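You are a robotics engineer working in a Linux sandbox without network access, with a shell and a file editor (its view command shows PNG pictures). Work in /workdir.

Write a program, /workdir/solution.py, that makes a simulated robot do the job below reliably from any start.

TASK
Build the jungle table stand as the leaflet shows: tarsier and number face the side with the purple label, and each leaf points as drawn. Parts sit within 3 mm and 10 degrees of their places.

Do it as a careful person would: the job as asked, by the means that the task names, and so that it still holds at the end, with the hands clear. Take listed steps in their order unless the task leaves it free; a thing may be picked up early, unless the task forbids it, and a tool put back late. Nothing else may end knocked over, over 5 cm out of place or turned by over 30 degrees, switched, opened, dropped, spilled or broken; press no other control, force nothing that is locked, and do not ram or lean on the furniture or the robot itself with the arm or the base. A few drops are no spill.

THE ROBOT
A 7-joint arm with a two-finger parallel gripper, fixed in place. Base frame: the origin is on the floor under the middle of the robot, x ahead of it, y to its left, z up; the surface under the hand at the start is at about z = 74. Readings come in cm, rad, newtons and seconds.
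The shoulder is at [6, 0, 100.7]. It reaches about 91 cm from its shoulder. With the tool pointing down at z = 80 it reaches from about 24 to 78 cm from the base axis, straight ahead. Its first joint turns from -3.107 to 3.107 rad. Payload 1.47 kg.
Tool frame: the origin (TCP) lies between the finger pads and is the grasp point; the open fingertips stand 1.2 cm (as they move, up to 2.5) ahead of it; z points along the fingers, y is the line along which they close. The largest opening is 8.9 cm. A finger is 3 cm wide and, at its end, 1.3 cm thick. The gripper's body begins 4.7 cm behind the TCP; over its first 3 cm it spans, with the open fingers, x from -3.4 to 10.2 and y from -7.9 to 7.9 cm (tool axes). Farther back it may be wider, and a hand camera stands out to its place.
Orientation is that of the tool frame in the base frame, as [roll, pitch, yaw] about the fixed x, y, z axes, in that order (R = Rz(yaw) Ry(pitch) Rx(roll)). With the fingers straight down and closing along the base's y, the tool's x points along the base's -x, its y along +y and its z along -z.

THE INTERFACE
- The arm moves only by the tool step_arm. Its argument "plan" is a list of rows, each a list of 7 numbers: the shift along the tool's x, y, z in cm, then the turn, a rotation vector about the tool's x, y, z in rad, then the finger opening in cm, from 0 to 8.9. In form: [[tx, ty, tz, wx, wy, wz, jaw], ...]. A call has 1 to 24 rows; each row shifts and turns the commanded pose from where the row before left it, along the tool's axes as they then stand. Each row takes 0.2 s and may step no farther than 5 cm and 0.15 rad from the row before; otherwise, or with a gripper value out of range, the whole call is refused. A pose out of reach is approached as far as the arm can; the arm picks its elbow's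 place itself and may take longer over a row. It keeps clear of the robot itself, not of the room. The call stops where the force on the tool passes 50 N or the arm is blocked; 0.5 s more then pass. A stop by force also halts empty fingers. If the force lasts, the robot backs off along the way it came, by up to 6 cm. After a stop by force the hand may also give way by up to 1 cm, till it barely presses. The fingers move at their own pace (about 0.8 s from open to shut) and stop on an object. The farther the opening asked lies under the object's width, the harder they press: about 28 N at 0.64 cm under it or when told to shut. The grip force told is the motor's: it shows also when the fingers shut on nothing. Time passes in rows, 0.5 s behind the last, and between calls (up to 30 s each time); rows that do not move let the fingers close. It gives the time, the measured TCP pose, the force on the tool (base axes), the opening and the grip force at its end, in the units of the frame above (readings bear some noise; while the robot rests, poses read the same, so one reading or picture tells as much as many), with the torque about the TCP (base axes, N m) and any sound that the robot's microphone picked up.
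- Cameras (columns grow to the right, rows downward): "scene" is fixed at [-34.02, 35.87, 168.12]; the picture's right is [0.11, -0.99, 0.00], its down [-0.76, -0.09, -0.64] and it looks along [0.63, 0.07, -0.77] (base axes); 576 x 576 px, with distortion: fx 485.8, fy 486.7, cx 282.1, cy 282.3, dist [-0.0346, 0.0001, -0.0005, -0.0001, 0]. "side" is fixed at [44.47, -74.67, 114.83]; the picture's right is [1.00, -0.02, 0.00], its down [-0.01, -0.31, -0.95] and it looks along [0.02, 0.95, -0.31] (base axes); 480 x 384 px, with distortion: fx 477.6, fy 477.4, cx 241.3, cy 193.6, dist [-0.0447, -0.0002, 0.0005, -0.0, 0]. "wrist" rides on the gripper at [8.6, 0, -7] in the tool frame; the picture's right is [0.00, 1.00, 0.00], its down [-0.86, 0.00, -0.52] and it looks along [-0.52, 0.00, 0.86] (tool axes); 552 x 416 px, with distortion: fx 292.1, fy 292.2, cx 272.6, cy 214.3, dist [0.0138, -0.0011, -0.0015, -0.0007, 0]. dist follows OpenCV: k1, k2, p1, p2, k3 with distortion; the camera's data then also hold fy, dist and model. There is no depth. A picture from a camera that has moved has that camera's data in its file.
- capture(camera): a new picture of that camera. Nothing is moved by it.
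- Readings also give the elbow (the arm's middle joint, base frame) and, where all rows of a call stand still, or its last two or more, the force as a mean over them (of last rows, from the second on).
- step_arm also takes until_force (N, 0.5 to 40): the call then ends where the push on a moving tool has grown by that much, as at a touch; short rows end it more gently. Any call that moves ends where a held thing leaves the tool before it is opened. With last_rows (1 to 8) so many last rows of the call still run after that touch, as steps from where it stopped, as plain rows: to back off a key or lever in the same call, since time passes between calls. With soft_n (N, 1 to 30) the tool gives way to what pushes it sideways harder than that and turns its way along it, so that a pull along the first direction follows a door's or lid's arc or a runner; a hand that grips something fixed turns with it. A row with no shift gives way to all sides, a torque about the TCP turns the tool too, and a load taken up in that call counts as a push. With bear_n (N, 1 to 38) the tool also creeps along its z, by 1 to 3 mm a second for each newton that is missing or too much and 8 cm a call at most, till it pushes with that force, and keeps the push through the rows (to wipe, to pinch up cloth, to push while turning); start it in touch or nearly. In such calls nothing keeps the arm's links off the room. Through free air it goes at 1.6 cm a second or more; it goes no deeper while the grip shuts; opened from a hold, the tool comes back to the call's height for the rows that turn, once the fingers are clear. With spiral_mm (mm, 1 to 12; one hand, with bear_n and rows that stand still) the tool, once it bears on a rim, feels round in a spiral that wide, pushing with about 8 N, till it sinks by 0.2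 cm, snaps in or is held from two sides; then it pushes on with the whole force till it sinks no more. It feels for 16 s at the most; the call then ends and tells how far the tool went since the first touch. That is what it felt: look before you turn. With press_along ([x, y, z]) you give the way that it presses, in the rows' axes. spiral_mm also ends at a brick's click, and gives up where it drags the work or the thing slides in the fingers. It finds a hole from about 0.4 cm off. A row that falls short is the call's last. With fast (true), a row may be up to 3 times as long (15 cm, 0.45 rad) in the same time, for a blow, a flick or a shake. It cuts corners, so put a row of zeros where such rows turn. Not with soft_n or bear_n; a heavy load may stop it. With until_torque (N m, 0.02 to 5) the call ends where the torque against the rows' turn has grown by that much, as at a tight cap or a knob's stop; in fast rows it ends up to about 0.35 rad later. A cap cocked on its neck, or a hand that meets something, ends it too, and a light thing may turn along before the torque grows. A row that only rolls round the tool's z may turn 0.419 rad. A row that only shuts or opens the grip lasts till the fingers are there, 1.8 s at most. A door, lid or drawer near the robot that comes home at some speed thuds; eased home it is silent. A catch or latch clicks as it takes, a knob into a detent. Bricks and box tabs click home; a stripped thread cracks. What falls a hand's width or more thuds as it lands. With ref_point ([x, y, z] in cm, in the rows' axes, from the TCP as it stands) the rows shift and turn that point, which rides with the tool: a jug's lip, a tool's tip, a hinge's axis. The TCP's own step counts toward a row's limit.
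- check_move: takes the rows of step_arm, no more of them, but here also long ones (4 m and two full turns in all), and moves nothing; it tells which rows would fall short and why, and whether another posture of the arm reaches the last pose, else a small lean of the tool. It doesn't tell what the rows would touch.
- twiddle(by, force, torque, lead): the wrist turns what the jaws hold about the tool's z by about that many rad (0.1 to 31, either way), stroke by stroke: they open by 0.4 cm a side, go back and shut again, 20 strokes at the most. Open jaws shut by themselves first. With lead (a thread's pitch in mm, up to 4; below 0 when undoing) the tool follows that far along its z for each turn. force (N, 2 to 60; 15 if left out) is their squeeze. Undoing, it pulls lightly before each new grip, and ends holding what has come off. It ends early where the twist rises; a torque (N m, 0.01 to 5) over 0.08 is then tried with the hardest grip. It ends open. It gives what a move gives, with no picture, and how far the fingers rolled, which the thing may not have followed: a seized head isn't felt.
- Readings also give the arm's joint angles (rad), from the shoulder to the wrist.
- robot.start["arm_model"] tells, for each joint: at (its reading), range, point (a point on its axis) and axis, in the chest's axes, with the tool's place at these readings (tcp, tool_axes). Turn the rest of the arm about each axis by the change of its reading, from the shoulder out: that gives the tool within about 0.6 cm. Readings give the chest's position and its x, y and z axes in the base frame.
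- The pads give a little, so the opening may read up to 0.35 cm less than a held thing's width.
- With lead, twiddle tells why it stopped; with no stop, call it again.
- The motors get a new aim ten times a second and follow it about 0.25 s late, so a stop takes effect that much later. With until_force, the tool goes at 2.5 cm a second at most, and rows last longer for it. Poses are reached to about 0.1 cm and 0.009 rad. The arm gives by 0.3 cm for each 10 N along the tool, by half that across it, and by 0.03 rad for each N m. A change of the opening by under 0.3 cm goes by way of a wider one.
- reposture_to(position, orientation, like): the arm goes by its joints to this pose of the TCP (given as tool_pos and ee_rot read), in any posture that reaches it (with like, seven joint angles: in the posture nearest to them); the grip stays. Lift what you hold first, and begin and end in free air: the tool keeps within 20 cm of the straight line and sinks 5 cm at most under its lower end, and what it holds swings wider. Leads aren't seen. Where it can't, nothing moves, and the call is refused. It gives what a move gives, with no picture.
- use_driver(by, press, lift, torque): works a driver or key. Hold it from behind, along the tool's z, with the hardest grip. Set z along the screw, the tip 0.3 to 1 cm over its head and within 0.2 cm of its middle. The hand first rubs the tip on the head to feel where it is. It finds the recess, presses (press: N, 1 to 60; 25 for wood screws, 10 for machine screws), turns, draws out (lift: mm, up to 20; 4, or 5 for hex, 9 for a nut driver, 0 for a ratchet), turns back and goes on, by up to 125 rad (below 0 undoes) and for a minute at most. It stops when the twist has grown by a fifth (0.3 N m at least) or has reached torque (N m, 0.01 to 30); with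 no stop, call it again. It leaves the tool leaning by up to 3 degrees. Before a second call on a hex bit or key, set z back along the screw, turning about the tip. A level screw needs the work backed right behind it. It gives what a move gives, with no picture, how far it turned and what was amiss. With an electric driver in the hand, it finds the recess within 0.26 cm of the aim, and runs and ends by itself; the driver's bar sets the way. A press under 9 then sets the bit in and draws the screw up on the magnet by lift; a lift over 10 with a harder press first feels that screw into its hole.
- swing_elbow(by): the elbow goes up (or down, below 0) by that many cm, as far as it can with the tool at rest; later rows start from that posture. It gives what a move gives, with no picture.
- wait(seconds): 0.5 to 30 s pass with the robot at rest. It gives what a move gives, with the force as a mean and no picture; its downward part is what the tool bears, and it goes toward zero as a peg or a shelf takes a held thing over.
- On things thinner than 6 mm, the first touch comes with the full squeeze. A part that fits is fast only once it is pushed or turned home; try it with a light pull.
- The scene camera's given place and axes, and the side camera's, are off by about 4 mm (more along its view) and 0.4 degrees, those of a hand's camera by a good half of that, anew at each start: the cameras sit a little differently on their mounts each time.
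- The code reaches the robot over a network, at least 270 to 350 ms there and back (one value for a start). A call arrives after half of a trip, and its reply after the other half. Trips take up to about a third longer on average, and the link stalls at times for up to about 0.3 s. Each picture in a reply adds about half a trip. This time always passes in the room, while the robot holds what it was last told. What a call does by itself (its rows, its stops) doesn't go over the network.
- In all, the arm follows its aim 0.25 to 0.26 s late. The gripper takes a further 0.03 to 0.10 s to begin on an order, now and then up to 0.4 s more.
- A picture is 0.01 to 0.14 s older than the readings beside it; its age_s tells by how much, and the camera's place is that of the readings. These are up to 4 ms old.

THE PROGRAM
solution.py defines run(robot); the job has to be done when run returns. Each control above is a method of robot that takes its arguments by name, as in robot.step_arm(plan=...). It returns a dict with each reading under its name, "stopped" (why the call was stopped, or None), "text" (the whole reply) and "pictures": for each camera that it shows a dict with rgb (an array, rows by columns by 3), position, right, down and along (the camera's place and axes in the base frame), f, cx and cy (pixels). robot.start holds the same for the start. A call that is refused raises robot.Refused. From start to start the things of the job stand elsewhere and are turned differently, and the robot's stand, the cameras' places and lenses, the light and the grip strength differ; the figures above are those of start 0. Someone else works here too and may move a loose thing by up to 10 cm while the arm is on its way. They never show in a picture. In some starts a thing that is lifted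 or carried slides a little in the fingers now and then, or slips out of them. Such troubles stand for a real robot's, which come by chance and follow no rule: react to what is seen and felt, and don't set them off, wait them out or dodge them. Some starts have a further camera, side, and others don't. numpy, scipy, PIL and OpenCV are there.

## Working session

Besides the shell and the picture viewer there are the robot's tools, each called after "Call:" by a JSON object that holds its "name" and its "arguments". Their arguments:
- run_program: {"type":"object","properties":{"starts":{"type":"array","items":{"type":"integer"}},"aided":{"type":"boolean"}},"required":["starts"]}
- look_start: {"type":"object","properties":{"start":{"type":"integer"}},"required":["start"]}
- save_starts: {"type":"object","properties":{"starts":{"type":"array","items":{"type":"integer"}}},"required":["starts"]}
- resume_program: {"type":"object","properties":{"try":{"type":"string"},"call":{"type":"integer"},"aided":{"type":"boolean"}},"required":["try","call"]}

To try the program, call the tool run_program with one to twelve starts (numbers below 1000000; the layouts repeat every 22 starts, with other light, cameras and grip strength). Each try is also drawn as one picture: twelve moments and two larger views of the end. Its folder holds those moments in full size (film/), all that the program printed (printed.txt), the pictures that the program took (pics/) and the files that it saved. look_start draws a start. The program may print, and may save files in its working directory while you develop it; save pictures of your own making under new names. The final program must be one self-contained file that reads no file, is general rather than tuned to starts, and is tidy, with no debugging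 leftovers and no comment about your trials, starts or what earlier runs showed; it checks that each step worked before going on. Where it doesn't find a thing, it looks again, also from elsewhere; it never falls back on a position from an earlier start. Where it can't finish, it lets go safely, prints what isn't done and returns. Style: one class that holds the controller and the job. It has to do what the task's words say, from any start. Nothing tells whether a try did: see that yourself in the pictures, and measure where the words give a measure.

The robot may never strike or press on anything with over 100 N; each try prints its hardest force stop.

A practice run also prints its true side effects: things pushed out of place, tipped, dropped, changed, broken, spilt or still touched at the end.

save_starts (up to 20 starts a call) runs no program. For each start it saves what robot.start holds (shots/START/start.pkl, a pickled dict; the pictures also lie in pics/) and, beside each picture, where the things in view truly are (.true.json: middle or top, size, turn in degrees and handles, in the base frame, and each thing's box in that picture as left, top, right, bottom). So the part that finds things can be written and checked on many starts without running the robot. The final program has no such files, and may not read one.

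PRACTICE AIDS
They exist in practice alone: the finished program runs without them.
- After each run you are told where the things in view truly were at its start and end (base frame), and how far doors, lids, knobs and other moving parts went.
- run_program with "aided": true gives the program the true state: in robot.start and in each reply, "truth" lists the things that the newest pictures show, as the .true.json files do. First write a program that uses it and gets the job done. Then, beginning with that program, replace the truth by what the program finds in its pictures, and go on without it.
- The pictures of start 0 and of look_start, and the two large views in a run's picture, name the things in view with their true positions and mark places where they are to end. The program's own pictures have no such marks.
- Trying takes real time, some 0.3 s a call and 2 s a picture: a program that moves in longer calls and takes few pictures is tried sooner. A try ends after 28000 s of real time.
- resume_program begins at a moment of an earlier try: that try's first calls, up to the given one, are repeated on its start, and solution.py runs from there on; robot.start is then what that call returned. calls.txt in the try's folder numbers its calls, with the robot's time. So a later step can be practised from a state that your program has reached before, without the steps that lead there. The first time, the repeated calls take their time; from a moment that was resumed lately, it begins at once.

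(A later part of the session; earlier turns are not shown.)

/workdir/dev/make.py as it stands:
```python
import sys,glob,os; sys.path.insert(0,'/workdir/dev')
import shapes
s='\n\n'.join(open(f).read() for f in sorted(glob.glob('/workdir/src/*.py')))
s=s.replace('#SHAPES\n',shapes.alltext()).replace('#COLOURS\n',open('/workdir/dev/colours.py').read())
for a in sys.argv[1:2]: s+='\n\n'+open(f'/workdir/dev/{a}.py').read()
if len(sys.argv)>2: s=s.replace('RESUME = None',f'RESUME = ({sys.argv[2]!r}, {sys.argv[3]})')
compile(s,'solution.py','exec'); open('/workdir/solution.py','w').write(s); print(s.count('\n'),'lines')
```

```bash
cd /workdir; cat src/c_find.py; cat dev/dbgg.py; head -9 runs/033_start3/trace.txt | cut -c1-400; head -10 runs/033_start21/trace.txt | cut -c1-400
```

```text
# ---------------------------------------------------------------- finding things

TABLE, TABLE_DEPTH = 74.0, 69.0
SHELF = 18, 2, 16  # At the table's right end: how far back it begins, how far off it stands and how much higher.
LEAFLET = 43.0, 32.0
CELLS = np.stack(np.meshgrid(np.arange(-30.0, 110), np.arange(-100.0, 110), TABLE, indexing='ij'), -1)[:, :, 0]


def white_of(views):
    """The colour of the light, from the grey table."""
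    rgb = np.vstack([view.rgb[::4, ::4].reshape(-1, 3) for view in views])
    rgb = rgb[(rgb.sum(1) > 200) & (rgb.max(1) < 245)]
    tints, centre = tint(rgb), np.array([0.02, 0.06])
    for width in (0.06, 0.04, 0.025, 0.015):
        near = np.linalg.norm(tints - centre, axis=1) < width
        centre = np.median(tints[near], 0)
    return np.median(rgb[near] / rgb[near].mean(1, keepdims=True), 0)


def find_leaflet(views):
    """Points on the face of the leaning leaflet, and the cells of the table behind it, from its print."""
    sift = cv2.SIFT_create(contrastThreshold=0.03)
    marks = []
    for view in views:
        grey = view.rgb.mean(2)
        keys, codes = sift.detectAndCompute((grey * 230 / np.percentile(grey, 99)).clip(0, 255).astype(np.uint8), None)
        if len(keys) > 10:
            marks.append((view.pose[:3, 3], sight_lines(view, [key.pt for key in keys]), codes))
    points = [np.zeros((0, 3))]
    for (eye, lines, codes), (eye2, lines2, codes2) in combinations(marks, 2):
        if 8 < np.linalg.norm(eye2 - eye) < 45:
            pairs = [(a.queryIdx, a.trainIdx) for a, b in cv2.BFMatcher().knnMatch(codes, codes2, k=2)
                     if a.distance < 0.85 * b.distance]
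            first, second = np.array(pairs, int).reshape(-1, 2).T
            across = np.cross(lines[first], lines2[second])
            depth = (np.cross(eye2 - eye, lines2[second]) * across).sum(1) / ((across ** 2).sum(1) + 1e-9)
            meet = (np.abs(unit(across) @ (eye2 - eye)) < 0.5) & (depth > 10)
            points.append((eye + lines[first] * depth[:, None])[meet])
    points = np.vstack(points)
    points = points[(points[:, 2] > TABLE + 1.5) & (points[:, 2] < TABLE + 30)]
    if len(points) < 100:
        return None
    best = np.zeros(len(points), bool)
    for trio in points[np.random.default_rng(0).integers(len(points), size=(1500, 3))]:
        normal = unit(np.cross(trio[1] - trio[0], trio[2] - trio[0]))
        if 0.25 < abs(normal[2]) < 0.65:
            best = max(best, np.abs((points - trio[0]) @ normal) < 0.4, key=np.sum)
    if best.sum() < 100:
        return None
    middle = points[best].mean(0)
    normal = np.linalg.svd(points[best] - middle, full_matrices=False)[2][2]
    back = -normal * np.sign(normal[2])
    along = unit(np.cross(back, UP))
    pose = np.eye(4)
    pose[:3] = np.c_[along, back, np.cross(along, back), middle]
    spots = np.sort((points[best] - middle) @ along)
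    spots = max((spots[(spots >= first) & (spots < first + LEAFLET[0])] for first in spots), key=len)
    pose = pose @ shift((spots[0] + spots[-1]) / 2, 0, (TABLE - middle[2]) / pose[2, 2])
    half = max(LEAFLET[0] - 1.5 - (spots[-1] - spots[0]) / 2, LEAFLET[0] / 2)
    x, z = np.meshgrid(np.linspace(-half, half, 30), np.linspace(0, LEAFLET[1], 20))
    x_cell, y_cell, _ = np.moveaxis(carry(inverse(pose), CELLS), -1, 0)
    return Record(skin=carry(pose, np.c_[x.ravel(), np.full(x.size, -0.5), z.ravel()]),
                  shade=(np.abs(x_cell) < half) & (y_cell > 0))


def cell_value(grid, points):
    """What a map of the table holds at points."""
    x, y = np.moveaxis(np.round(points[..., :2] - CELLS[0, 0, :2]).astype(int), -1, 0)
    return grid[x.clip(0, grid.shape[0] - 1), y.clip(0, grid.shape[1] - 1)]


def margins(area):
    """A map of how far each cell lies within an area."""
    return cv2.distanceTransform(np.uint8(area), cv2.DIST_L2, 3)


def map_table(views):
    """Maps of where the table top is and where it is bare, and points on the wall and the shelf beside it."""
    seen, grey, blue = np.zeros((3, *CELLS.shape[:2]))
    for view in views:
        pixels, depth = project(view, CELLS)
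        eye = view.pose[:3, 3]
        free = first_hits(eye, unit(CELLS - eye).reshape(-1, 3), view.hand).thing.reshape(seen.shape) < 0
        shown = free & in_frame(view, pixels, 2) & (depth > 5)
        rgb = pick_pixels(cv2.GaussianBlur(view.rgb, (0, 0), 1.5), pixels)
        tints, lit = tint(rgb), rgb.mean(2) > 35
        seen += shown
        grey += shown * np.where(lit, np.linalg.norm(tints - [0.005, 0.015], axis=2) < 0.045, 0.3)
        blue += shown & lit & (tints[..., 1] < -0.04) & (np.abs(tints[..., 0] + 0.04) < 0.05)
    flat = cv2.morphologyEx(np.uint8(grey + blue > 0.55 * seen), cv2.MORPH_OPEN, np.ones((5, 5), np.uint8))
    _, labels, boxes, _ = cv2.connectedComponentsWithStats(flat)
    flat = labels == 1 + boxes[1:, 4].argmax()
    hull = cv2.convexHull(cv2.findNonZero(np.uint8(flat)))
    corners = cv2.approxPolyDP(hull, 2, True)[:, 0, ::-1] + CELLS[0, 0, :2]
    a, _ = front = max(zip(corners, np.roll(corners, 1, 0)),
                       key=lambda side: np.linalg.norm(side[1] - side[0]) - np.linalg.norm(side[0] + side[1]))
    along = unit(np.subtract(*front))
    foot = a - along * (along @ a)
    edge = shift(*foot, TABLE) @ turn(z=np.arctan2(foot[1], foot[0]))
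    back, left, _ = np.moveaxis(carry(inverse(edge), CELLS), -1, 0)
    end = left[flat & (back < SHELF[0] - 4)].min() - 0.5
    top = (cv2.fillConvexPoly(np.zeros(flat.shape, np.uint8), hull, 1) > 0) & (back < TABLE_DEPTH) & (left > end)
    wall = product([TABLE_DEPTH], range(-75, 76, 3), range(1, 60, 3))
    shelf = [(x, end - SHELF[1] - y, z) for x, y, z in product(range(SHELF[0], 70, 2), range(0, 24, 2), range(0, SHELF[2] + 1, 2))
             if y == 0 or z == SHELF[2]]
    return Record(top=top, bare=top & (grey > 0.55 * seen) & (blue < 0.3 * seen), room=carry(edge, [*wall, *shelf]))


FAMILIES = {('leaf', 'cane', 'sprout'): ('cane', 'leaf', 'crown'), ('red',): ('flower',), ('gold',): ('sign',),
            ('fur', 'bark'): ('stump', 'body', 'head', 'ear')}
BRIGHT = [NAMES.index(name) for family in FAMILIES for name in family]


def likeness(view):
    """For each colour, a picture of how well each pixel has it. The last is for plain background."""
    if view.likeness is None:
        tints = tint(cv2.GaussianBlur(view.rgb, (0, 0), 0.6))
        strength = np.linalg.norm(tints, axis=2)
        maps = [(strength / np.linalg.norm(TINT[colour]) * 5 - 1.4).clip(name == 'marble', 1)
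                / (1 + (unlikeness(tints, colour) / 2.6) ** 4) for colour, name in enumerate(NAMES)]
        view.likeness = np.float32([*maps, 1 - np.max([maps[colour] for colour in BRIGHT], 0)])
    return view.likeness


def stencil(shape, pose, view, others=(), step=1):
    """The colour that a shape should show at each pixel round it, and the rim of background there."""
    corners = project(view, carry(pose, shape.corners))[0]
    low, high = corners.min(0).astype(int) - 4 * step, corners.max(0).astype(int) + 5 * step
    pixels = np.stack(np.meshgrid(np.arange(low[0], high[0], step), np.arange(low[1], high[1], step)), -1)
    hit = first_hits(view.pose[:3, 3], sight_lines(view, pixels), [(shape, pose), *others])
    own = (hit.thing == 0).reshape(pixels.shape[:2])
    grown = [cv2.dilate(np.uint8(own), np.ones((size, size), np.uint8)) > 0 for size in (3, 7)]
    labels = np.where(own, hit.colour.reshape(own.shape), -1)
    labels[grown[1] & ~grown[0] & (hit.thing < 0).reshape(own.shape)] = len(NAMES)
    return pixels, labels


def in_sight(shape, pose, view):
    pixel, depth = project(view, carry(pose, shape.middle))
    return 6 < depth < 70 and in_frame(view, pixel, 0)


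def agreement(shape, pose, views, others=()):
    """How well the views show the shape's colours with background round it (0 to 1), and how much of it."""
    sums = np.full((2, 2), [0, 1e-6])
    area = 0.0
    for view in views:
        if in_sight(shape, pose, view):
            scale = project(view, carry(pose, shape.middle))[1] / view.focal[0]
            step = int(shape.radius / scale / 20) + 1
            pixels, labels = stencil(shape, pose, view, [*others, *view.hand], step)
            shown = (labels >= 0) & in_frame(view, pixels, 0)
            (x, y), labels = pixels[shown].T, labels[shown]
            values = likeness(view)[labels, y, x]
            for row, which in enumerate((labels < len(NAMES), labels == len(NAMES))):
                sums[row] += step ** 2 * np.array([values[which].sum(), which.sum()])
            area = max(area, (labels < len(NAMES)).sum() * (step * scale) ** 2)
    inside, rim = sums[:, 0] / sums[:, 1]
    return Record(inside=inside, score=inside * (0.6 + 0.4 * rim), area=area)


def covered(view, things, but=None):
    """The pixels that show these things or their fringes, but for their pieces of one colour."""
    mask = np.zeros(view.rgb.shape[:2], np.uint8)
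    for shape, pose in things:
        for piece in shape.pieces:
            pixels, depth = project(view, carry(pose, piece.corners))
            if piece.colour != but and depth.min() > 1:
                hull = cv2.convexHull(np.int32(pixels.round()))
                cv2.polylines(cv2.fillConvexPoly(mask, hull, 1), [hull], True, 1, 5)
    return mask > 0


def find_clutter(centre, views, things):
    """Points on low things round a place, such as a tray's pins and rim: where all views show sharp edges."""
    steps = np.arange(-7, 7.1, 0.2)
    points = np.stack(np.meshgrid(centre[0] + steps, centre[1] + steps, TABLE + np.array([0.9, 1.5, 2.1])), -1)
    marked, clean = np.zeros((2, *points.shape[:3]), bool)
    for view in views:
        grey = np.log(cv2.GaussianBlur(view.rgb.mean(2), (0, 0), 0.8) + 12)
        hidden = covered(view, [*things, *view.hand])
        sharp = (np.hypot(*np.gradient(grey - cv2.GaussianBlur(grey, (0, 0), 1.8))) > 0.016) & ~hidden
        pixels, depth = project(view, points)
        x, y = np.moveaxis(np.where(in_frame(view, pixels, 0)[..., None], pixels, 0).round().astype(int), -1, 0)
        near = margins(~sharp)[y, x] * depth / view.focal[0] < 0.2
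        shown = in_frame(view, pixels, 2) & ~hidden[y, x]
        marked, clean = marked | near & shown, clean | ~near & shown
    solid = np.logical_and.accumulate(marked & ~clean, axis=2)
    return points[cv2.erode(np.uint8(solid), np.ones((3, 3), np.uint8)) > 0]


def blobs(view, colours, table, least, most, known=()):
    """The patches of these colours over the table that no known thing explains."""
    coloured = likeness(view)[[NAMES.index(colour) for colour in colours]].max(0) > 0.45
    mask = np.uint8(coloured & ~covered(view, known, 'marble'))
    y, x = np.nonzero(mask)
    if len(x):
        hidden = first_hits(view.pose[:3, 3], sight_lines(view, np.c_[x, y]), view.hand).thing >= 0
        mask[y, x] = cell_value(table.top, on_level(view, np.c_[x, y], TABLE)) & ~hidden
    mask = cv2.morphologyEx(mask, cv2.MORPH_CLOSE, np.ones((3, 3), np.uint8))
    _, _, boxes, middles = cv2.connectedComponentsWithStats(mask)
    points = on_level(view, middles[1:], TABLE + 2) if len(boxes) > 1 else np.zeros((0, 3))
    scales = np.linalg.norm(points - view.pose[:3, 3], axis=1) / view.focal[0]
    return [Record(pixel=pixel, point=point, scale=scale, span=sizes[2:4].max(), area=sizes[4] * scale ** 2)
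            for pixel, point, scale, sizes in zip(middles[1:], points, scales, boxes[1:])
            if least < sizes[4] * scale ** 2 < most and scale < 0.22]


def try_poses(kind, rests, view, blob, floor):
    """The best places in a patch of colour for a part, resting in each of the given ways."""
    shape = shape_of(kind)
    step = int(shape.radius / blob.scale / 14) + 1
    slack = int(blob.span * 0.45 / step) + 2
    found = []
    for rest in rests:
        middle = carry(rest, shape.middle)
        level = floor + middle[2]
        pose = shift(*on_level(view, blob.pixel, level)[0] - middle) @ rest
        pixels, labels = stencil(shape, pose, view, step=step)
        x, y = (pixels[0, 0, k] + step * np.arange(-slack, labels.shape[1 - k] + slack) for k in (0, 1))
        window = np.ix_(y.clip(0, view.rgb.shape[0] - 1), x.clip(0, view.rgb.shape[1] - 1))
        shown = np.float32(in_frame(view, np.stack(np.meshgrid(x, y), -1), 0))
        sums = {label: cv2.matchTemplate(likeness(view)[label][window] * shown, np.float32(labels == label), cv2.TM_CCORR)
                for label in np.unique(labels[labels >= 0])}
        rim = sums.pop(len(NAMES)) / (labels == len(NAMES)).sum()
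        score = sum(sums.values()) / ((labels >= 0) & (labels < len(NAMES))).sum() * (0.4 + 0.6 * rim)
        best = np.array(np.unravel_index(score.argmax(), score.shape)[::-1])
        place = on_level(view, blob.pixel + (best - slack) * step, level)[0]
        found.append(Record(kind=kind, score=score.max(), pose=shift(*place - middle) @ rest))
    return found


def levelled(pose):
    return shift(*pose[:2, 3], TABLE) @ turn(z=heading(pose))


def find_plinth(views, table):
    """The plinth's pose, from the pattern of its five brass pegs."""
    shape = shape_of('plinth')
    pegs = np.array([piece.middle[:2] for piece in shape.pieces[1:]]) @ [1, 1j]
    guesses = []
    for view in views:
        spots = [blob.pixel for blob in blobs(view, ('brass', 'gold'), table, 0.1, 3.5)]
        spots = on_level(view, spots, TABLE + 3.1)[:, :2] @ [1, 1j] if spots else []
        for (a, b), (i, j) in product(permutations(spots, 2), combinations(range(5), 2)):
            if abs(abs(b - a) - abs(pegs[j] - pegs[i])) < 0.5 and abs(b - a) > 7:
                spin = np.exp(1j * np.angle((b - a) / (pegs[j] - pegs[i])))
                origin = (a + b - spin * (pegs[i] + pegs[j])) / 2
                gaps = np.abs((origin + spin * pegs)[:, None] - spots).min(1)
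                guesses.append((np.exp(-(gaps / 0.7) ** 2).sum(),
                                shift(origin.real, origin.imag, TABLE) @ turn(z=np.angle(spin))))
    tried = []
    for votes, pose in sorted(guesses, key=lambda guess: -guess[0]):
        if votes > 2.3 and len(tried) < 5 and all(np.abs(pose - other.start).max() > 0.8 for other in tried):
            near = [view for view in views if in_sight(shape, pose, view)]
            result = fit(shape, pose, near, [0.5, 0.5, 0.3, 0.005, 0.005, 0.05])
            tried.append(Record(start=pose, pose=result.pose,
                                score=result.match * agreement(shape_of('pegs'), result.pose, near).score))
    best = max(tried, key=lambda guess: guess.score, default=None)
    return levelled(best.pose) if best and best.score > 0.08 else None


def find_shifted(shape, pose, views):
    """The pose, up to a hand's width from the given one, at which the views show a shape's coloured pieces."""
    pieces = [piece for piece in shape.pieces if piece.colour != 'marble']
    colours = [NAMES.index(piece.colour) for piece in pieces]
    steps = np.arange(-12, 12.1, 0.4)
    poses = np.array([shift(x, y) for x, y in product(steps, steps)])[:, None] @ pose
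    poses = (poses @ np.array([turn(z=angle) for angle in np.arange(-0.5, 0.51, 0.1)])).reshape(-1, 4, 4)
    points = np.einsum('nij,kj->nki', poses[:, :3], [[*piece.middle, 1] for piece in pieces])
    score = 0
    for view in views:
        pixels = project(view, points)[0]
        x, y = np.moveaxis(np.where(in_frame(view, pixels, 0)[..., None], pixels, 0).round().astype(int), -1, 0)
        score += likeness(view)[colours, y, x].sum(1)
    return poses[score.argmax()]


def floor_under(point, solids):
    """About how high the surface is on which a part at this point rests."""
    on_plinth = any(shape is shape_of('plinth') and (np.abs(carry(inverse(pose), point)[:2]) < [10.8, 5.3]).all()
                    for shape, pose in solids)
    return TABLE + (2.2 if on_plinth else 0.25)


def refine(kind, pose, views, others=()):
    """Fits a loose part to the views, and scores it by its colours and its edges."""
    shape = shape_of(kind)
    near = [view for view in views if in_sight(shape, pose, view)]
    lean = 0.2 if kind == 'leaf' or tilt_of(pose) > 0.05 else 0.03
    result = fit(shape, pose, near, [0.7, 0.7, 0.3, lean, lean, 0.3], others, reaches=(8, 6, 4, 3, 2, 2))
    seen = agreement(shape, result.pose, near, others)
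    middle = carry(result.pose, shape.middle)
    afloat = np.clip(middle[2] - floor_under(middle, others) + 1.3, 0.3, 1)
    return Record(kind=kind, pose=result.pose, area=seen.area,
                  score=seen.score * afloat * min(1, 0.2 + 1.3 * result.match) * min(1, seen.area / 1.5))


def red_share(pose, views, others):
    """How much more red the views show where an ear has its red face than where it would have it, turned round."""
    shares = []
    for guess in (pose, pose @ turn(z=np.pi)):
        values = [np.zeros(0)]
        for view in views:
            if in_sight(shape_of('ear'), guess, view):
                pixels, labels = stencil(shape_of('ear'), guess, view, [*others, *view.hand])
                x, y = pixels[(labels == NAMES.index('red')) & in_frame(view, pixels, 0)].T
                values.append(2 * likeness(view)[NAMES.index('red'), y, x] - 1)
        values = np.concatenate(values)
        shares.append(values.sum() / (len(values) + 150))
    return shares[0] - shares[1]


def middle_of(thing):
    return carry(thing.pose, shape_of(thing.kind).middle)


def apart(one, two):
    return np.linalg.norm((middle_of(one) - middle_of(two))[:2])


def solids_of(things):
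    return [(shape_of(thing.kind), thing.pose) for thing in things]


def find_parts(views, table, kinds, known, lying, near=None):
    """What may be parts of these kinds beside the known things: the best first, and no two in one place."""
    sure, unsure = [], []
    for view, (colours, family) in product(views, FAMILIES.items()):
        for blob in blobs(view, colours, table, 0.9, 60, solids_of(known + sure)) if set(family) & set(kinds) else []:
            spot = on_level(view, blob.pixel, TABLE + 3.5)[0]
            if near is not None and np.linalg.norm((spot - near)[:2]) > 13:
                continue
            others = solids_of(known + sure)
            floors = {TABLE + 0.25, floor_under(spot, others)} if lying else {TABLE + 0.25}
            guesses = [guess for kind, floor in product(family, floors)
                       if kind in kinds and blob.area > 0.22 * shape_of(kind).radius ** 2
                       for guess in try_poses(kind, rests_of(kind, lying), view, blob, floor)
                       if guess.score > 0.35 and floor_under(middle_of(guess), others) <= floor]
            guesses = sorted(guesses, key=lambda guess: -guess.score)[:8 if lying else 3]
            tried = [refine(guess.kind, guess.pose, views, others) for guess in guesses]
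            if tried:
                best = max(tried, key=lambda guess: guess.score)
                (sure if best.score > 0.62 else unsure).append(best)
    found = []
    for guess in sorted(sure + unsure, key=lambda guess: -guess.score):
        if (guess.score > 0.3 and cell_value(table.top, middle_of(guess))
                and all(apart(guess, other) > 2 for other in known + found if other.kind != 'plinth')):
            found.append(guess)
    return found
import pickle, time, traceback
RESUME = None
OUT = open('trace.txt', 'w')
np.set_printoptions(precision=2, suppress=True, linewidth=160)
_fit = fit
LAST = []
def fit(shape, pose, views, *a, **k):
    r = _fit(shape, pose, views, *a, **k); LAST.append(r); del LAST[:-30]; return r
def d6(a, b):
    d = inverse(a) @ b
    return f'{d[:3,3]} {np.degrees(rotation_of(d)).round(1)}'
class Dbg(StandBuilder):
    log = []; states = []; n = 0; clock = 0; tag = ''
    def say(s, *a): print(f'[{s.clock:.0f}s p{s.n}]', *a, file=OUT, flush=True)
    def attempt(s, name, action):
        def wrapped():
            try: action()
            except RuntimeError as e: s.say('!!', name, e, *([np.array(s.joints), s.tool[:3, 3], [l for l in s.reply['text'].split('\n') if 'short' in l]] if 'short' in str(e) else [])); raise
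        return super().attempt(name, wrapped)
    def note(s, reply, aim=None):
        s.clock = reply['clock']; s.force = np.array(reply['ft_force']); s.reply = reply
        if reply['stopped'] and not getattr(s, 'quiet', 0): s.say('STOP', reply['stopped'][:70], s.force, reply['tool_pos'])
        if 'sound' in reply['text'].lower() or 'heard' in reply['text'].lower(): s.say('SOUND', [l for l in reply['text'].split('\n') if 'sound' in l.lower() or 'heard' in l.lower()])
        return super().note(reply, aim)
    def look(s):
        v = super().look(); s.n += 1; v.n = s.n
        s.log.append(dict(n=s.n, jpg=cv2.imencode('.png', np.uint8((v.rgb * np.float32(s.white)).round().clip(0, 255)))[1], pose=v.pose, tool=v.tool, gap=s.gap, white=s.white, mount=s.mount,
                          focal=v.focal, centre=v.centre, lens=v.lens, things=[(t.kind, t.pose) for t in s.things()], seated=s.seated,
                          held=(s.held.kind, s.held.pose) if s.held else None, truth=getattr(s.robot, 'truth', None), tag=s.tag))
        s.tag = ''
        return v
    def survey(s):
        if RESUME:
            d = pickle.load(open(f'/workdir/runs/{RESUME[0]}/log.pkl', 'rb'))
            st = dict([x for x in d['states'] if x['call'] == RESUME[1]][0]); s.robot.calls = st.pop('call')
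            st['loose'] = [Record(**p) for p in st['loose']]
            vars(s).update(st, table=d['table'], room=d['room']); return
        super().survey()
        s.say('mount', d6(np.eye(4), s.mount), 'plinth', s.plinth[:3, 3], round(np.degrees(heading(s.plinth)), 1))
        s.say('parts', ' '.join(f'{p.kind}{p.score:.2f}@{p.pose[0,3]:.0f},{p.pose[1,3]:.0f}' for p in s.loose))
    def do_step(s, step):
        s.say('=====', step.name, 'call', getattr(s.robot, 'calls', 0))
        s.states.append(dict(call=getattr(s.robot, 'calls', 0), seated=s.seated, plinth=s.plinth, mount=s.mount, white=s.white, jaw=s.jaw, lost_at=s.lost_at,
                             loose=[{k: v for k, v in vars(p).items() if k != 'views'} for p in s.loose]))
        return super().do_step(step)
    def measure(s, part):
        r = super().measure(part); s.say('measured', r.kind, f'{r.score:.2f}', r.pose[:3, 3], f'yaw {np.degrees(heading(r.pose)):.0f} tilt {np.degrees(tilt_of(r.pose)):.0f}', 'loose', len(s.loose), 'clutter', len(s.clutter)); return r
    def pick(s, part, grip):
        g = part.pose @ grip.pose
        s.say('grip', f'w{grip.width:.2f} cost {grip.cost:.2f}', grip.pose[:3, 3], f'pitch {np.degrees(np.pi - tilt_of(grip.pose)):.0f}', 'q', np.array(s.joints))
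        super().pick(part, grip)
    def rise(s, by):
        if by == 1.5: s.say(f'load {s.weight:.1f} {s.torque:.3f}')
        super().rise(by)
    def set_jaw(s, w):
        super().set_jaw(w)
        if w == 0: s.say('gap', s.gap, s.reply['finger_force'])
    def set_down(s, pose):
        s.say('set down', pose[:3, 3], f'tilt {np.degrees(tilt_of(pose)):.0f}'); return super().set_down(pose)
    def measure_held(s, view):
        old = s.held.pose; del LAST[:]
        try: return super().measure_held(view)
        finally: s.say('held', ' | '.join(f'{d6(old, r.pose)} m{r.match:.2f}' for r in (LAST[0], max(LAST[1:], key=lambda r: r.match))), 'gap', s.gap)
    def find_seat(s, step, views, others=()):
        old = s.plinth; del LAST[:]
        try: r = super().find_seat(step, views, others)
        finally: s.say('stand', d6(old, LAST[0].pose), ' '.join(f'm{x.match:.2f}' for x in LAST))
        if step.on: s.say('  seat', d6(s.plinth @ drawn_place(step.name), r))
        return r
    def move_aside(s, part, limit=np.inf, depth=0):
        s.say('aside', part.kind, f'{limit:.1f}', depth); return super().move_aside(part, limit, depth)
    def review(s, views):
        old = list(s.loose); super().review(views)
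        for tag, a, b in (('gone', old, s.loose), ('new', s.loose, old)):
            for p in a:
                if all(p is not q for q in b): s.say(tag, p.kind, f'{p.score:.2f}', p.pose[:3, 3], f'tilt {np.degrees(tilt_of(p.pose)):.0f}')
    def drag(s, part):
        old = part.pose; s.say('drag', part.kind); super().drag(part); s.say('dragged', (part.pose - old)[:3, 3], s.tool[:3, 3])
    def gentlest(s, path, *a):
        r = super().gentlest(path, *a); s.say(f'route n{len(r)} bow {np.abs(r - path)[:, :2, 3].max():.0f} high {np.mean(lowest(r, a[0])[:, -1]) - TABLE:.0f}'); return r
    def press(s, seat):
        s.quiet = 1
        try: r = super().press(seat)
        finally: s.quiet = 0
        s.say(f'press left {r:.2f}', (s.tool @ s.held.pose - seat)[:2, 3], s.force); return r
    def find_front(s, ear):
        n = len(ear.views); old = ear.pose; super().find_front(ear); s.say('front', f'{red_share(ear.pose, ear.views, solids_of(s.things(ear))):.2f}', len(ear.views), 'turned' * bool(angle_between(old, ear.pose) > 1))
    def place_plinth(s, goal):
        s.say('plinth to', goal[:3, 3], np.degrees(heading(goal)).round()); super().place_plinth(goal)
    def find_stand(s):
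        old = s.plinth; super().find_stand(); s.say('stand found', d6(old, s.plinth), f'm{LAST[-1].match:.2f}')
    def inspect(s):
        super().inspect(); s.say('inspected', s.inspected, f'm{LAST[-1].match:.2f}')
    def check(s, step, views):
        r = super().check(step, views); s.say('check', d6(s.plinth @ drawn_place(step.name), r.pose), f'm{r.match:.2f}', r.there, r.home); return r
class Timed:
    def __init__(s, r): s.r = r; s.start = r.start; s.t = {}; s.calls = 0; s.Refused = r.Refused
    def __getattr__(s, n):
        f = getattr(s.r, n)
        def g(**k):
            t = time.time(); s.calls += 1; r = f(**k); s.truth = r.get('truth'); s.t[n] = s.t.get(n, 0) + time.time() - t; return r
        return g
def run(robot):
    t0 = time.time(); robot = Timed(robot)
    s = Dbg(robot)
    try: s.work()
    except Exception: print(traceback.format_exc()[-900:])
    print('END', len(s.seated), s.clock, s.n, 'cpu', round(time.process_time()), 'wall', round(time.time() - t0))
    s.say('END', len(s.seated), 'cpu', round(time.process_time()), 'wall', round(time.time() - t0), {k: round(v) for k, v in robot.t.items()})
    pickle.dump(dict(log=s.log, table=s.table, room=s.room, states=s.states), open('log.pkl', 'wb'))

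def work(s):
    s.survey()
    if s.missing('ear') > 0: s.search('ear')
    for part in [p for p in s.loose if is_flat(p)]:
        for k in range(2):
            def go():
                s.measure(part); a = middle_of(part); s.drag(part); want = middle_of(part) - a; s.measure(part); s.say('RESULT', part.kind, want, middle_of(part) - a)
            if not s.attempt('drag', go): s.recover()
Dbg.work = work
[125s p24] mount [ 0.26 -0.14 -0.05] [0.1 0.1 0. ] plinth [42.02 -3.07 74.  ] -11.3
[125s p24] parts leaf0.90@55,36 leaf0.89@54,20 body0.88@67,-9 head0.87@46,-33 cane0.86@76,1 cane0.82@61,-1 sign0.82@65,-27 cane0.82@63,46 leaf0.81@34,30 cane0.79@53,25 cane0.75@42,21 crown0.74@35,15 ear0.71@28,-36 stump0.71@50,-16 flower0.70@41,-20 flower0.70@51,-43 ear0.56@28,-43
[164s p26] measured leaf 0.85 [55.4  36.32 75.2 ] yaw 153 tilt 27 loose 17 clutter 901
[164s p26] drag leaf
[174s p26] gap 0.02 23.0
[179s p26] STOP stopped in row 19: the force on the tool changed by as much as was ask [ 0.5 -0.7  0.2] [55.84, 35.73, 78.17]
[184s p26] dragged [-0.97 -3.88  0.  ] [54.79 31.87 84.36]
[193s p28] measured leaf 0.92 [54.26 32.71 75.04] yaw 150 tilt 21 loose 17 clutter 718
[193s p28] RESULT leaf [-0.97 -3.88  0.  ] [-1.25 -3.77 -0.39]
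[125s p24] mount [ 0.03  0.24 -0.21] [0.2 0.1 0.3] plinth [ 75.32 -16.32  74.  ] 175.8
[125s p24] parts body0.88@35,-56 leaf0.87@42,28 sign0.83@77,-47 leaf0.78@30,1 head0.76@69,-35 cane0.73@63,25 stump0.72@54,-18 crown0.71@50,25 cane0.71@30,-14 cane0.69@62,41 leaf0.69@33,13 cane0.69@50,0 cane0.68@48,-9 flower0.67@51,-47 ear0.66@41,-35 flower0.65@57,-26 ear0.61@26,-50
[166s p26] measured leaf 0.86 [42.05 28.04 74.51] yaw -90 tilt 0 loose 17 clutter 91
[166s p26] drag leaf
[174s p26] gap 0.03 22.6
[178s p26] STOP stopped in row 15: the force on the tool changed by as much as was ask [ 0.  -0.5  1.8] [41.92, 22.2, 79.43]
[183s p26] dragged [-4.   -0.19  0.  ] [38.   22.15 85.24]
[210s p30] measured leaf 0.86 [42.06 28.04 74.51] yaw -94 tilt 0 loose 17 clutter 137
[210s p30] measured leaf 0.86 [42.06 28.04 74.51] yaw -94 tilt 0 loose 17 clutter 137
[210s p30] RESULT leaf [-4.   -0.19  0.  ] [-0.23  0.02  0.02]
```

```bash
cd /workdir; python3 dev/make.py; cat src/a_geo.py src/b_vis.py
```

```text
2000 lines
"""Builds the jungle table stand, step by step as its leaflet shows.

Each part is known by its shape and colours. The hand's camera finds it, measures it
on the table and again in the fingers, and checks it once it sits on its peg.
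Lengths are in cm and angles in rad; a pose is a 4 x 4 matrix.
"""
from collections import Counter
from contextlib import suppress
from functools import lru_cache, partial
from itertools import combinations, permutations, product
from types import SimpleNamespace as Record

import cv2
import numpy as np
from scipy.spatial import ConvexHull, cKDTree
from scipy.spatial.transform import Rotation

# ---------------------------------------------------------------- poses

UP = np.array([0.0, 0.0, 1.0])


def unit(v):
    v = np.asarray(v, float)
    return v / np.maximum(np.linalg.norm(v, axis=-1, keepdims=True), 1e-12)


def wrap(angle, period=2 * np.pi):
    return (angle + period / 2) % period - period / 2


def shift(x=0.0, y=0.0, z=0.0):
    pose = np.eye(4)
    pose[:3, 3] = x, y, z
    return pose


def turn(x=0.0, y=0.0, z=0.0):
    """The pose that turns by a rotation vector."""
    pose = np.eye(4)
    pose[:3, :3] = cv2.Rodrigues(np.array([x, y, z], float))[0]
    return pose


def inverse(pose):
    back = np.eye(4)
    back[:3, :3] = pose[:3, :3].T
    back[:3, 3] = -pose[:3, :3].T @ pose[:3, 3]
    return back


def carry(pose, points):
    return np.asarray(points, float) @ pose[:3, :3].T + pose[:3, 3]


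def rotation_of(pose):
    return Rotation.from_matrix(pose[:3, :3]).as_rotvec()


def heading(pose):
    return np.arctan2(pose[1, 0] - pose[0, 1], pose[0, 0] + pose[1, 1])


def tilt_of(pose):
    return np.arccos(np.clip(pose[2, 2], -1, 1))


def angle_between(one, two):
    return np.linalg.norm(rotation_of(inverse(one) @ two))


def raised(pose, by):
    return shift(z=by) @ pose


def nudge(pose, step, about):
    """The pose, shifted by step[:3] and turned by step[3:] about a point."""
    return shift(*(about + step[:3])) @ turn(*step[3:]) @ shift(*-about) @ pose


# ---------------------------------------------------------------- shapes of the parts

def box(x0, x1, y0, y1, z0, z1):
    return np.array([[x, y, z] for x in (x0, x1) for y in (y0, y1) for z in (z0, z1)], float)


def lathe(*rings, oval=1.0, sides=28):
    """Rings of (radius, height) round the z axis."""
    a = np.arange(sides) * 2 * np.pi / sides
    return np.vstack([np.c_[r * np.cos(a), oval * r * np.sin(a), np.full(sides, z)] for r, z in rings])


def peg(width, foot, top, bevel, x=0.0, y=0.0):
    a, b = width / 2, width / 2 - bevel
    return np.vstack([box(-a, a, -a, a, foot, top - bevel), box(-b, b, -b, b, foot, top)]) + [x, y, 0]


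def rod(start, end, radius, end_radius=None):
    axis = np.subtract(end, start)
    swing = unit(np.cross(UP, axis)) * np.arccos(unit(axis)[2])
    rings = (radius, 0), (end_radius or radius, np.linalg.norm(axis))
    return carry(shift(*start) @ turn(*swing), lathe(*rings, sides=16))


def blade(root, tip, width, thick, belly, full, part=(0.0, 1.0)):
    """A pointed leaf from root to tip, both given as (x, z)."""
    t = np.linspace(*part, 15)
    half = width / 2 * np.sin(np.pi * t ** belly).clip(1e-3) ** full
    dx, dz = np.subtract(tip, root)
    flat = np.vstack([np.c_[t * np.hypot(dx, dz), side * half, np.full(len(t), z)]
                      for side in (-1, 1) for z in (-thick / 2, thick / 2)])
    return carry(shift(root[0], 0, root[1]) @ turn(y=-np.arctan2(dz, dx)), flat)


def mirrored(*solids):
    return [(colour, points * [side, 1, 1]) for colour, points in solids for side in (1, -1)]


def around(count, *solids):
    return [(colour, carry(turn(z=2 * np.pi * k / count), points)) for colour, points in solids for k in range(count)]


def slab(outline, y0, y1):
    """A plate, mirrored about x = 0, from (x, z) points."""
    return np.array([[side * x, y, z] for x, z in outline for side in (1, -1) for y in (y0, y1)], float)


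#SHAPES


def build(solids):
    """Turns convex solids into what is needed to draw them and to find their edges."""
    pieces, samples = [], []
    for colour, points in solids:
        hull = ConvexHull(points)
        corners = points[hull.vertices]
        middle = (corners.max(0) + corners.min(0)) / 2
        pieces.append(Record(colour=colour, corners=corners, middle=middle,
                             radius=np.linalg.norm(corners - middle, axis=1).max(),
                             planes=np.unique(hull.equations.round(6), axis=0)))
        for face, others in enumerate(hull.neighbors):
            for k, other in enumerate(others):
                one, two = hull.equations[[face, other], :3]
                if other < face or one @ two > 0.99999:
                    continue
                a, b = points[np.delete(hull.simplices[face], k)]
                length = np.linalg.norm(b - a)
                count = max(1, round(length / 0.22))
                samples += [[*(a + (b - a) * (i + 0.5) / count), *((b - a) / length), *one, *two,
                             length / count, len(pieces) - 1] for i in range(count)]
    samples = np.array(samples)
    corners = np.vstack([p.corners for p in pieces])
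    middle = (corners.max(0) + corners.min(0)) / 2
    return Record(pieces=pieces, corners=corners, middle=middle,
                  radius=np.linalg.norm(corners - middle, axis=1).max(),
                  point=samples[:, :3], along=samples[:, 3:6], one=samples[:, 6:9], two=samples[:, 9:12],
                  length=samples[:, 12], piece=samples[:, 13].astype(int))


@lru_cache(None)
def shape_of(kind):
    return build(SHAPES['plinth'][1:] if kind == 'pegs' else SHAPES[kind])


@lru_cache(None)
def skin_of(kind):
    """Points all over the surface of a part."""
    spacing = 0.8 if kind == 'plinth' else 0.4
    points = []
    for _, solid in SHAPES[kind]:
        for a, b, c in solid[ConvexHull(solid).simplices]:
            count = int(max(np.linalg.norm([b - a, c - a, c - b], axis=1)) / spacing) + 1
            i, j = np.triu_indices(count + 1)
            points.append(a + np.outer(i, b - a) / count + np.outer(j - i, c - a) / count)
    points = np.vstack(points)
    points = points[np.argsort(-np.linalg.norm(points - shape_of(kind).middle, axis=1))]
    return points[np.unique(np.round(points / spacing), axis=0, return_index=True)[1]]


# How many times in a full turn each part looks the same.
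FOLD = {'cane': 4, 'stump': 4, 'crown': 4, 'flower': 6, 'sign': 2, 'ear': 1, 'head': 1, 'body': 1, 'leaf': 1}


def spins(count, fold=1):
    return [turn(z=2 * np.pi * k / count / fold) for k in range(count)]


def grounded(kind, pose, level):
    return raised(pose, level - carry(pose, shape_of(kind).corners)[:, 2].min())


@lru_cache(None)
def leans_of(kind, lying):
    """The ways in which a part may stand, and if asked also lie, on a level surface."""
    downs = [-UP, turn(y=-0.36)[:3, :3] @ -UP] if kind == 'leaf' else [-UP]
    if lying:
        solids = [points for _, points in SHAPES[kind]]
        centre = np.average([points.mean(0) for points in solids], 0, [ConvexHull(p).volume for p in solids])
        planes = ConvexHull(np.vstack(solids)).equations
        height = -(planes[:, :3] @ centre + planes[:, 3])
        overhang = ((centre + planes[:, :3] * height[:, None]) @ planes[:, :3].T + planes[:, 3]).max(1)
        for k in np.argsort(height):
            twins = np.array([carry(spin, planes[k, :3]) for spin in spins(FOLD[kind])])
            if overhang[k] < 0.03 and (twins @ np.transpose(downs)).max() < 0.88:
                downs.append(planes[k, :3])
    return [turn(*unit(np.cross(down, -UP) + [1e-9, 0, 0]) * np.arccos(np.clip(-down[2], -1, 1))) for down in downs]


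@lru_cache(None)
def rests_of(kind, lying):
    """All those ways, turned to every side, on the level z = 0."""
    upright = spins({'leaf': 18, 'flower': 1, 'cane': 1, 'stump': 1}.get(kind, 12 // FOLD[kind]), FOLD[kind])
    return [grounded(kind, spin @ lean, 0) for lean in leans_of(kind, lying)
            for spin in (upright if tilt_of(lean) < 0.4 else spins(14))]
# ---------------------------------------------------------------- pictures

#COLOURS
NAMES = list(COLOURS)
TINT = np.array([COLOURS[name][:2] for name in NAMES])
SPREAD = np.array([COLOURS[name][2:4] for name in NAMES])
HAND = len(NAMES)
OPPONENTS = np.array([[1.0, -1.0, 0.0], [0.5, 0.5, -1.0], [0.17, 0.17, 0.17]], np.float32).T


def tint(rgb):
    """Red against green and yellow against blue, whatever the brightness."""
    return rgb @ OPPONENTS[:, :2] / (rgb.sum(-1, keepdims=True) + 10)


def unlikeness(tints, colour):
    """By how many spreads the tints differ from a colour, along it and across it."""
    way = unit(TINT[colour])
    off = tints - TINT[colour]
    along = off[..., 0] * way[..., 0] + off[..., 1] * way[..., 1]
    across = off[..., 1] * way[..., 0] - off[..., 0] * way[..., 1]
    return np.hypot(along / SPREAD[colour, 0], across / SPREAD[colour, 1])


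def camera_pose(picture):
    axes = np.array([picture['right'], picture['down'], picture['along']], float).T
    return shift(*picture['position']) @ turn(*Rotation.from_matrix(axes).as_rotvec())


def make_view(picture, pose, white):
    return Record(rgb=picture['rgb'].astype(np.float32) / np.float32(white), pose=pose, hand=[], likeness=None,
                  focal=np.array([picture['f'], picture.get('fy', picture['f'])], float),
                  centre=np.array([picture['cx'], picture['cy']], float),
                  lens=np.array(picture.get('dist', np.zeros(5)), float))


def project(view, points):
    """Pixels and depths of points."""
    local = (points - view.pose[:3, 3]) @ view.pose[:3, :3]
    depth = local[..., 2]
    x, y = np.moveaxis(local[..., :2] / np.maximum(depth, 0.5)[..., None], -1, 0).clip(-3, 3)
    k1, k2, p1, p2, k3 = view.lens
    r = np.minimum(x * x + y * y, 3)
    bulge = 1 + r * (k1 + r * (k2 + r * k3))
    bent = np.stack([x * bulge + 2 * p1 * x * y + p2 * (r + 2 * x * x),
                     y * bulge + 2 * p2 * x * y + p1 * (r + 2 * y * y)], -1)
    return bent * view.focal + view.centre, depth


def sight_lines(view, pixels):
    bent = (np.asarray(pixels, float).reshape(-1, 1, 2) - view.centre) / view.focal
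    flat = cv2.undistortPoints(bent, np.eye(3), view.lens).reshape(-1, 2)
    return unit(np.c_[flat, np.ones(len(flat))] @ view.pose[:3, :3].T)


def on_level(view, pixels, z):
    lines = sight_lines(view, pixels)
    return view.pose[:3, 3] + lines * ((z - view.pose[2, 3]) / np.minimum(lines[:, 2:], -1e-3))


def in_frame(view, pixels, margin):
    size = np.array(view.rgb.shape[1::-1])
    return ((pixels >= margin) & (pixels <= size - 1 - margin)).all(-1)


def pick_pixels(image, pixels):
    pixels = pixels.astype(np.float32)
    return cv2.remap(image, pixels[..., 0], pixels[..., 1], cv2.INTER_LINEAR, borderMode=cv2.BORDER_REPLICATE)


# ---------------------------------------------------------------- fitting a shape to its edges

def first_hits(eye, lines, things):
    """For each sight line the depth, colour, normal, thing and piece that it meets first."""
    count = len(lines)
    hit = Record(depth=np.full(count, np.inf), colour=np.full(count, -1), normal=np.zeros((count, 3)),
                 thing=np.full(count, -1), piece=np.full(count, -1))
    for t, (shape, pose) in enumerate(things):
        start, ways = carry(inverse(pose), eye), lines @ pose[:3, :3]

        def passing(ball):
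            to = ball.middle - start
            return np.flatnonzero(to @ to - (ways @ to) ** 2 < ball.radius ** 2)

        for p, piece in enumerate(shape.pieces if len(passing(shape)) else []):
            near = passing(piece)
            slope = ways[near] @ piece.planes[:, :3].T + 1e-12
            reach = -(piece.planes[:, :3] @ start + piece.planes[:, 3]) / slope
            entry = np.where(slope < 0, reach, -np.inf)
            face = entry.argmax(1)
            depth = entry[np.arange(len(near)), face]
            met = (depth > 0) & (depth < np.where(slope > 0, reach, np.inf).min(1)) & (depth < hit.depth[near])
            rows = near[met]
            hit.depth[rows], hit.thing[rows], hit.piece[rows] = depth[met], t, p
            hit.colour[rows] = NAMES.index(piece.colour) if piece.colour in COLOURS else HAND
            hit.normal[rows] = piece.planes[face[met], :3] @ pose[:3, :3].T
    return hit


def outline(shape, pose, view, others=()):
    """The edge points of a shape that a view should show, with the colours on both sides."""
    eye = view.pose[:3, 3]
    sight = unit(shape.point - carry(inverse(pose), eye))
    one, two = (sight * shape.one).sum(1), (sight * shape.two).sum(1)
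    rim = one * two < 0
    crease = (one < -0.15) & (two < -0.15) & ((shape.one * shape.two).sum(1) < 0.6)
    index = np.flatnonzero(rim | crease)
    out = unit(np.cross(sight[index], shape.along[index]))
    out *= np.where((out * (shape.one + shape.two)[index]).sum(1) < 0, -1, 1)[:, None]
    point, out = carry(pose, shape.point[index]), out @ pose[:3, :3].T
    count = len(index)
    lines = unit(np.vstack([point - 0.04 * out, point + 0.1 * out]) - eye)
    hit = first_hits(eye, lines, [(shape, pose), *others, *view.hand])
    inner, outer = slice(0, count), slice(count, None)
    behind = hit.depth[outer] - np.linalg.norm(point - eye, axis=1)
    bent = (hit.normal[inner] * hit.normal[outer]).sum(1) < 0.7
    marked = (hit.colour[inner] != hit.colour[outer]) | (behind > 0.6) | bent
    pixel, depth = project(view, point)
    keep = ((hit.thing[inner] == 0) & (hit.piece[inner] == shape.piece[index]) & marked & (behind > -0.45)
            & (hit.colour[outer] != HAND) & in_frame(view, pixel, 5) & (depth > 3))
    span = shape.length[index] * np.linalg.norm(np.cross(sight[index], shape.along[index]), axis=1)
    return Record(index=index[keep], local=shape.point[index[keep]], out=(out @ pose[:3, :3])[keep],
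                  inner=hit.colour[inner][keep], outer=hit.colour[outer][keep],
                  weight=np.minimum(span * view.focal[0] / depth.clip(3) / 4, 1)[keep])


def find_edges(line, pose, view, reach):
    """How many pixels outside each outline point its edge lies, and how clearly it shows."""
    point = carry(pose, line.local)
    pixel, depth = project(view, point)
    local = (point - view.pose[:3, 3]) @ view.pose[:3, :3]
    out = line.out @ pose[:3, :3].T
    pull = out * (view.focal[0] / depth.clip(1))[:, None]
    normal = unit((out @ view.pose[:3, :2]))
    stretch = np.linalg.norm(np.c_[normal, -(normal * local[:, :2]).sum(1) / depth.clip(1)], axis=1)
    offsets = np.arange(-reach - 2.5, reach + 2.51, 0.5)
    across = normal[:, ::-1] * [1, -1]
    profile = sum(pick_pixels(view.rgb, (pixel + side * across)[:, None] + offsets[:, None] * normal[:, None])
                  for side in (-1, 0, 1)) / 3
    inside = (profile[:, :-10] + profile[:, 1:-9] + profile[:, 2:-8]) / 3
    outside = (profile[:, 10:] + profile[:, 9:-1] + profile[:, 8:-2]) / 3
    slope = np.linalg.norm((profile[:, 2:] - profile[:, :-2]) @ OPPONENTS, axis=2)
    slope = (slope[:, :-2] + 2 * slope[:, 1:-1] + slope[:, 2:]) / 4
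    before, here, after = slope[:, 2:-4], slope[:, 3:-3], slope[:, 4:-2]
    first, second = tint(inside), tint(outside)
    contrast = (np.linalg.norm(first - second, axis=2) / 0.12
                + np.abs(np.log((inside.sum(2) + 10) / (outside.sum(2) + 10))) / 0.9)
    own = 1 / (1 + (unlikeness(first, line.inner[:, None]) / 3.5) ** 4)
    known = (line.outer >= 0)[:, None]
    other = np.where(known, 1 / (1 + (unlikeness(second, line.outer.clip(0)[:, None]) / 3.5) ** 4),
                     1 - 0.6 / (1 + (unlikeness(second, line.inner[:, None]) / 2.5) ** 4))
    clear = np.tanh(contrast) * own * (0.3 + 0.7 * other) * ((here >= before) & (here > after))
    best = (clear * np.exp(-0.5 * (offsets[5:-5] / (0.8 * reach)) ** 2)).argmax(1)
    rows = np.arange(len(best))
    before, here, after = before[rows, best], here[rows, best], after[rows, best]
    fine = ((before - after) / np.minimum(before - 2 * here + after, -1e-6) / 4).clip(-0.3, 0.3)
    return Record(point=point, pull=pull * stretch[:, None], off=offsets[5:-5][best] + fine,
                  clear=clear[rows, best], weight=line.weight)


def motion_rows(edges, about):
    """How the edge points move in the picture for a small shift and turn about a point."""
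    return np.c_[edges.pull, np.cross(edges.point - about, edges.pull)]


def trust(edges, rest, reach):
    return edges.weight * edges.clear / (1 + (rest / (0.3 * reach)) ** 2) / 0.7 ** 2


def fit(shape, pose, views, give, others=(), reaches=(6, 4, 3, 2, 2), anchor=None):
    """Moves a pose till the shape's outline lies on the edges in all views.

    give holds how far it may well be from the anchor: three shifts and three turns, in base axes.
    """
    anchor = pose if anchor is None else anchor
    stiff = 1 / np.square(give)
    for count, reach in enumerate(reaches):
        if count % 2 == 0:
            lines = [(outline(shape, pose, view, others), view) for view in views]
        found = [find_edges(line, pose, view, reach) for line, view in lines if len(line.index)]
        if not found:
            return Record(pose=pose, match=0.0, seen=0.0, doubt=np.array(give, float))
        edges = Record(**{key: np.concatenate([vars(e)[key] for e in found]) for key in vars(found[0])})
        about = pose[:3, 3]
        rows = motion_rows(edges, about)
        drift = np.r_[about - anchor[:3, 3], rotation_of(pose @ inverse(anchor))]
        step = np.zeros(6)
        for scale in (2 * reach, reach, reach):
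            weight = trust(edges, edges.off - rows @ step, scale)
            normal = rows.T * weight @ rows + np.diag(stiff)
            step = np.linalg.solve(normal, rows.T @ (weight * edges.off) - stiff * drift)
        pose = nudge(pose, step, about)
    close = edges.clear / (1 + ((edges.off - rows @ step) / 0.9) ** 4)
    return Record(pose=pose, match=close @ edges.weight / edges.weight.sum(), seen=edges.weight.sum(),
                  doubt=np.sqrt(np.diag(np.linalg.inv(normal))))


def fit_mount(shape, pose, views):
    """How the camera really sits on the hand, from views of one level thing from many sides."""
    stiff = 1 / np.square([3, 3, 1, 0.3, 0.3, 0.4, 0.005, 0.005, 0.005])
    given = [view.pose for view in views]
    mount = np.zeros(6)
    for reach in (18, 16, 14, 12, 10, 8, 8, 6, 6, 5, 4, 4, 3, 3, 2, 2):
        normal, pull = np.diag(stiff), -stiff * np.r_[0, 0, 0, mount]
        for view in views:
            line = outline(shape, pose, view)
            if len(line.index):
                edges = find_edges(line, pose, view, reach)
                own = -motion_rows(edges, view.pose[:3, 3]).reshape(-1, 3) @ view.pose[:3, :3]
                rows = np.c_[motion_rows(edges, pose[:3, 3])[:, [0, 1, 5]], own.reshape(-1, 6)]
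                weight = trust(edges, edges.off, 1.5 * reach)
                normal, pull = normal + rows.T * weight @ rows, pull + rows.T @ (weight * edges.off)
        step = np.linalg.solve(normal, pull)
        pose, mount = shift(*step[:2]) @ pose @ turn(z=step[2]), mount + step[3:]
        for view, place in zip(views, given):
            view.pose = place @ shift(*mount[:3]) @ turn(*mount[3:])
    return shift(*mount[:3]) @ turn(*mount[3:]), pose
```

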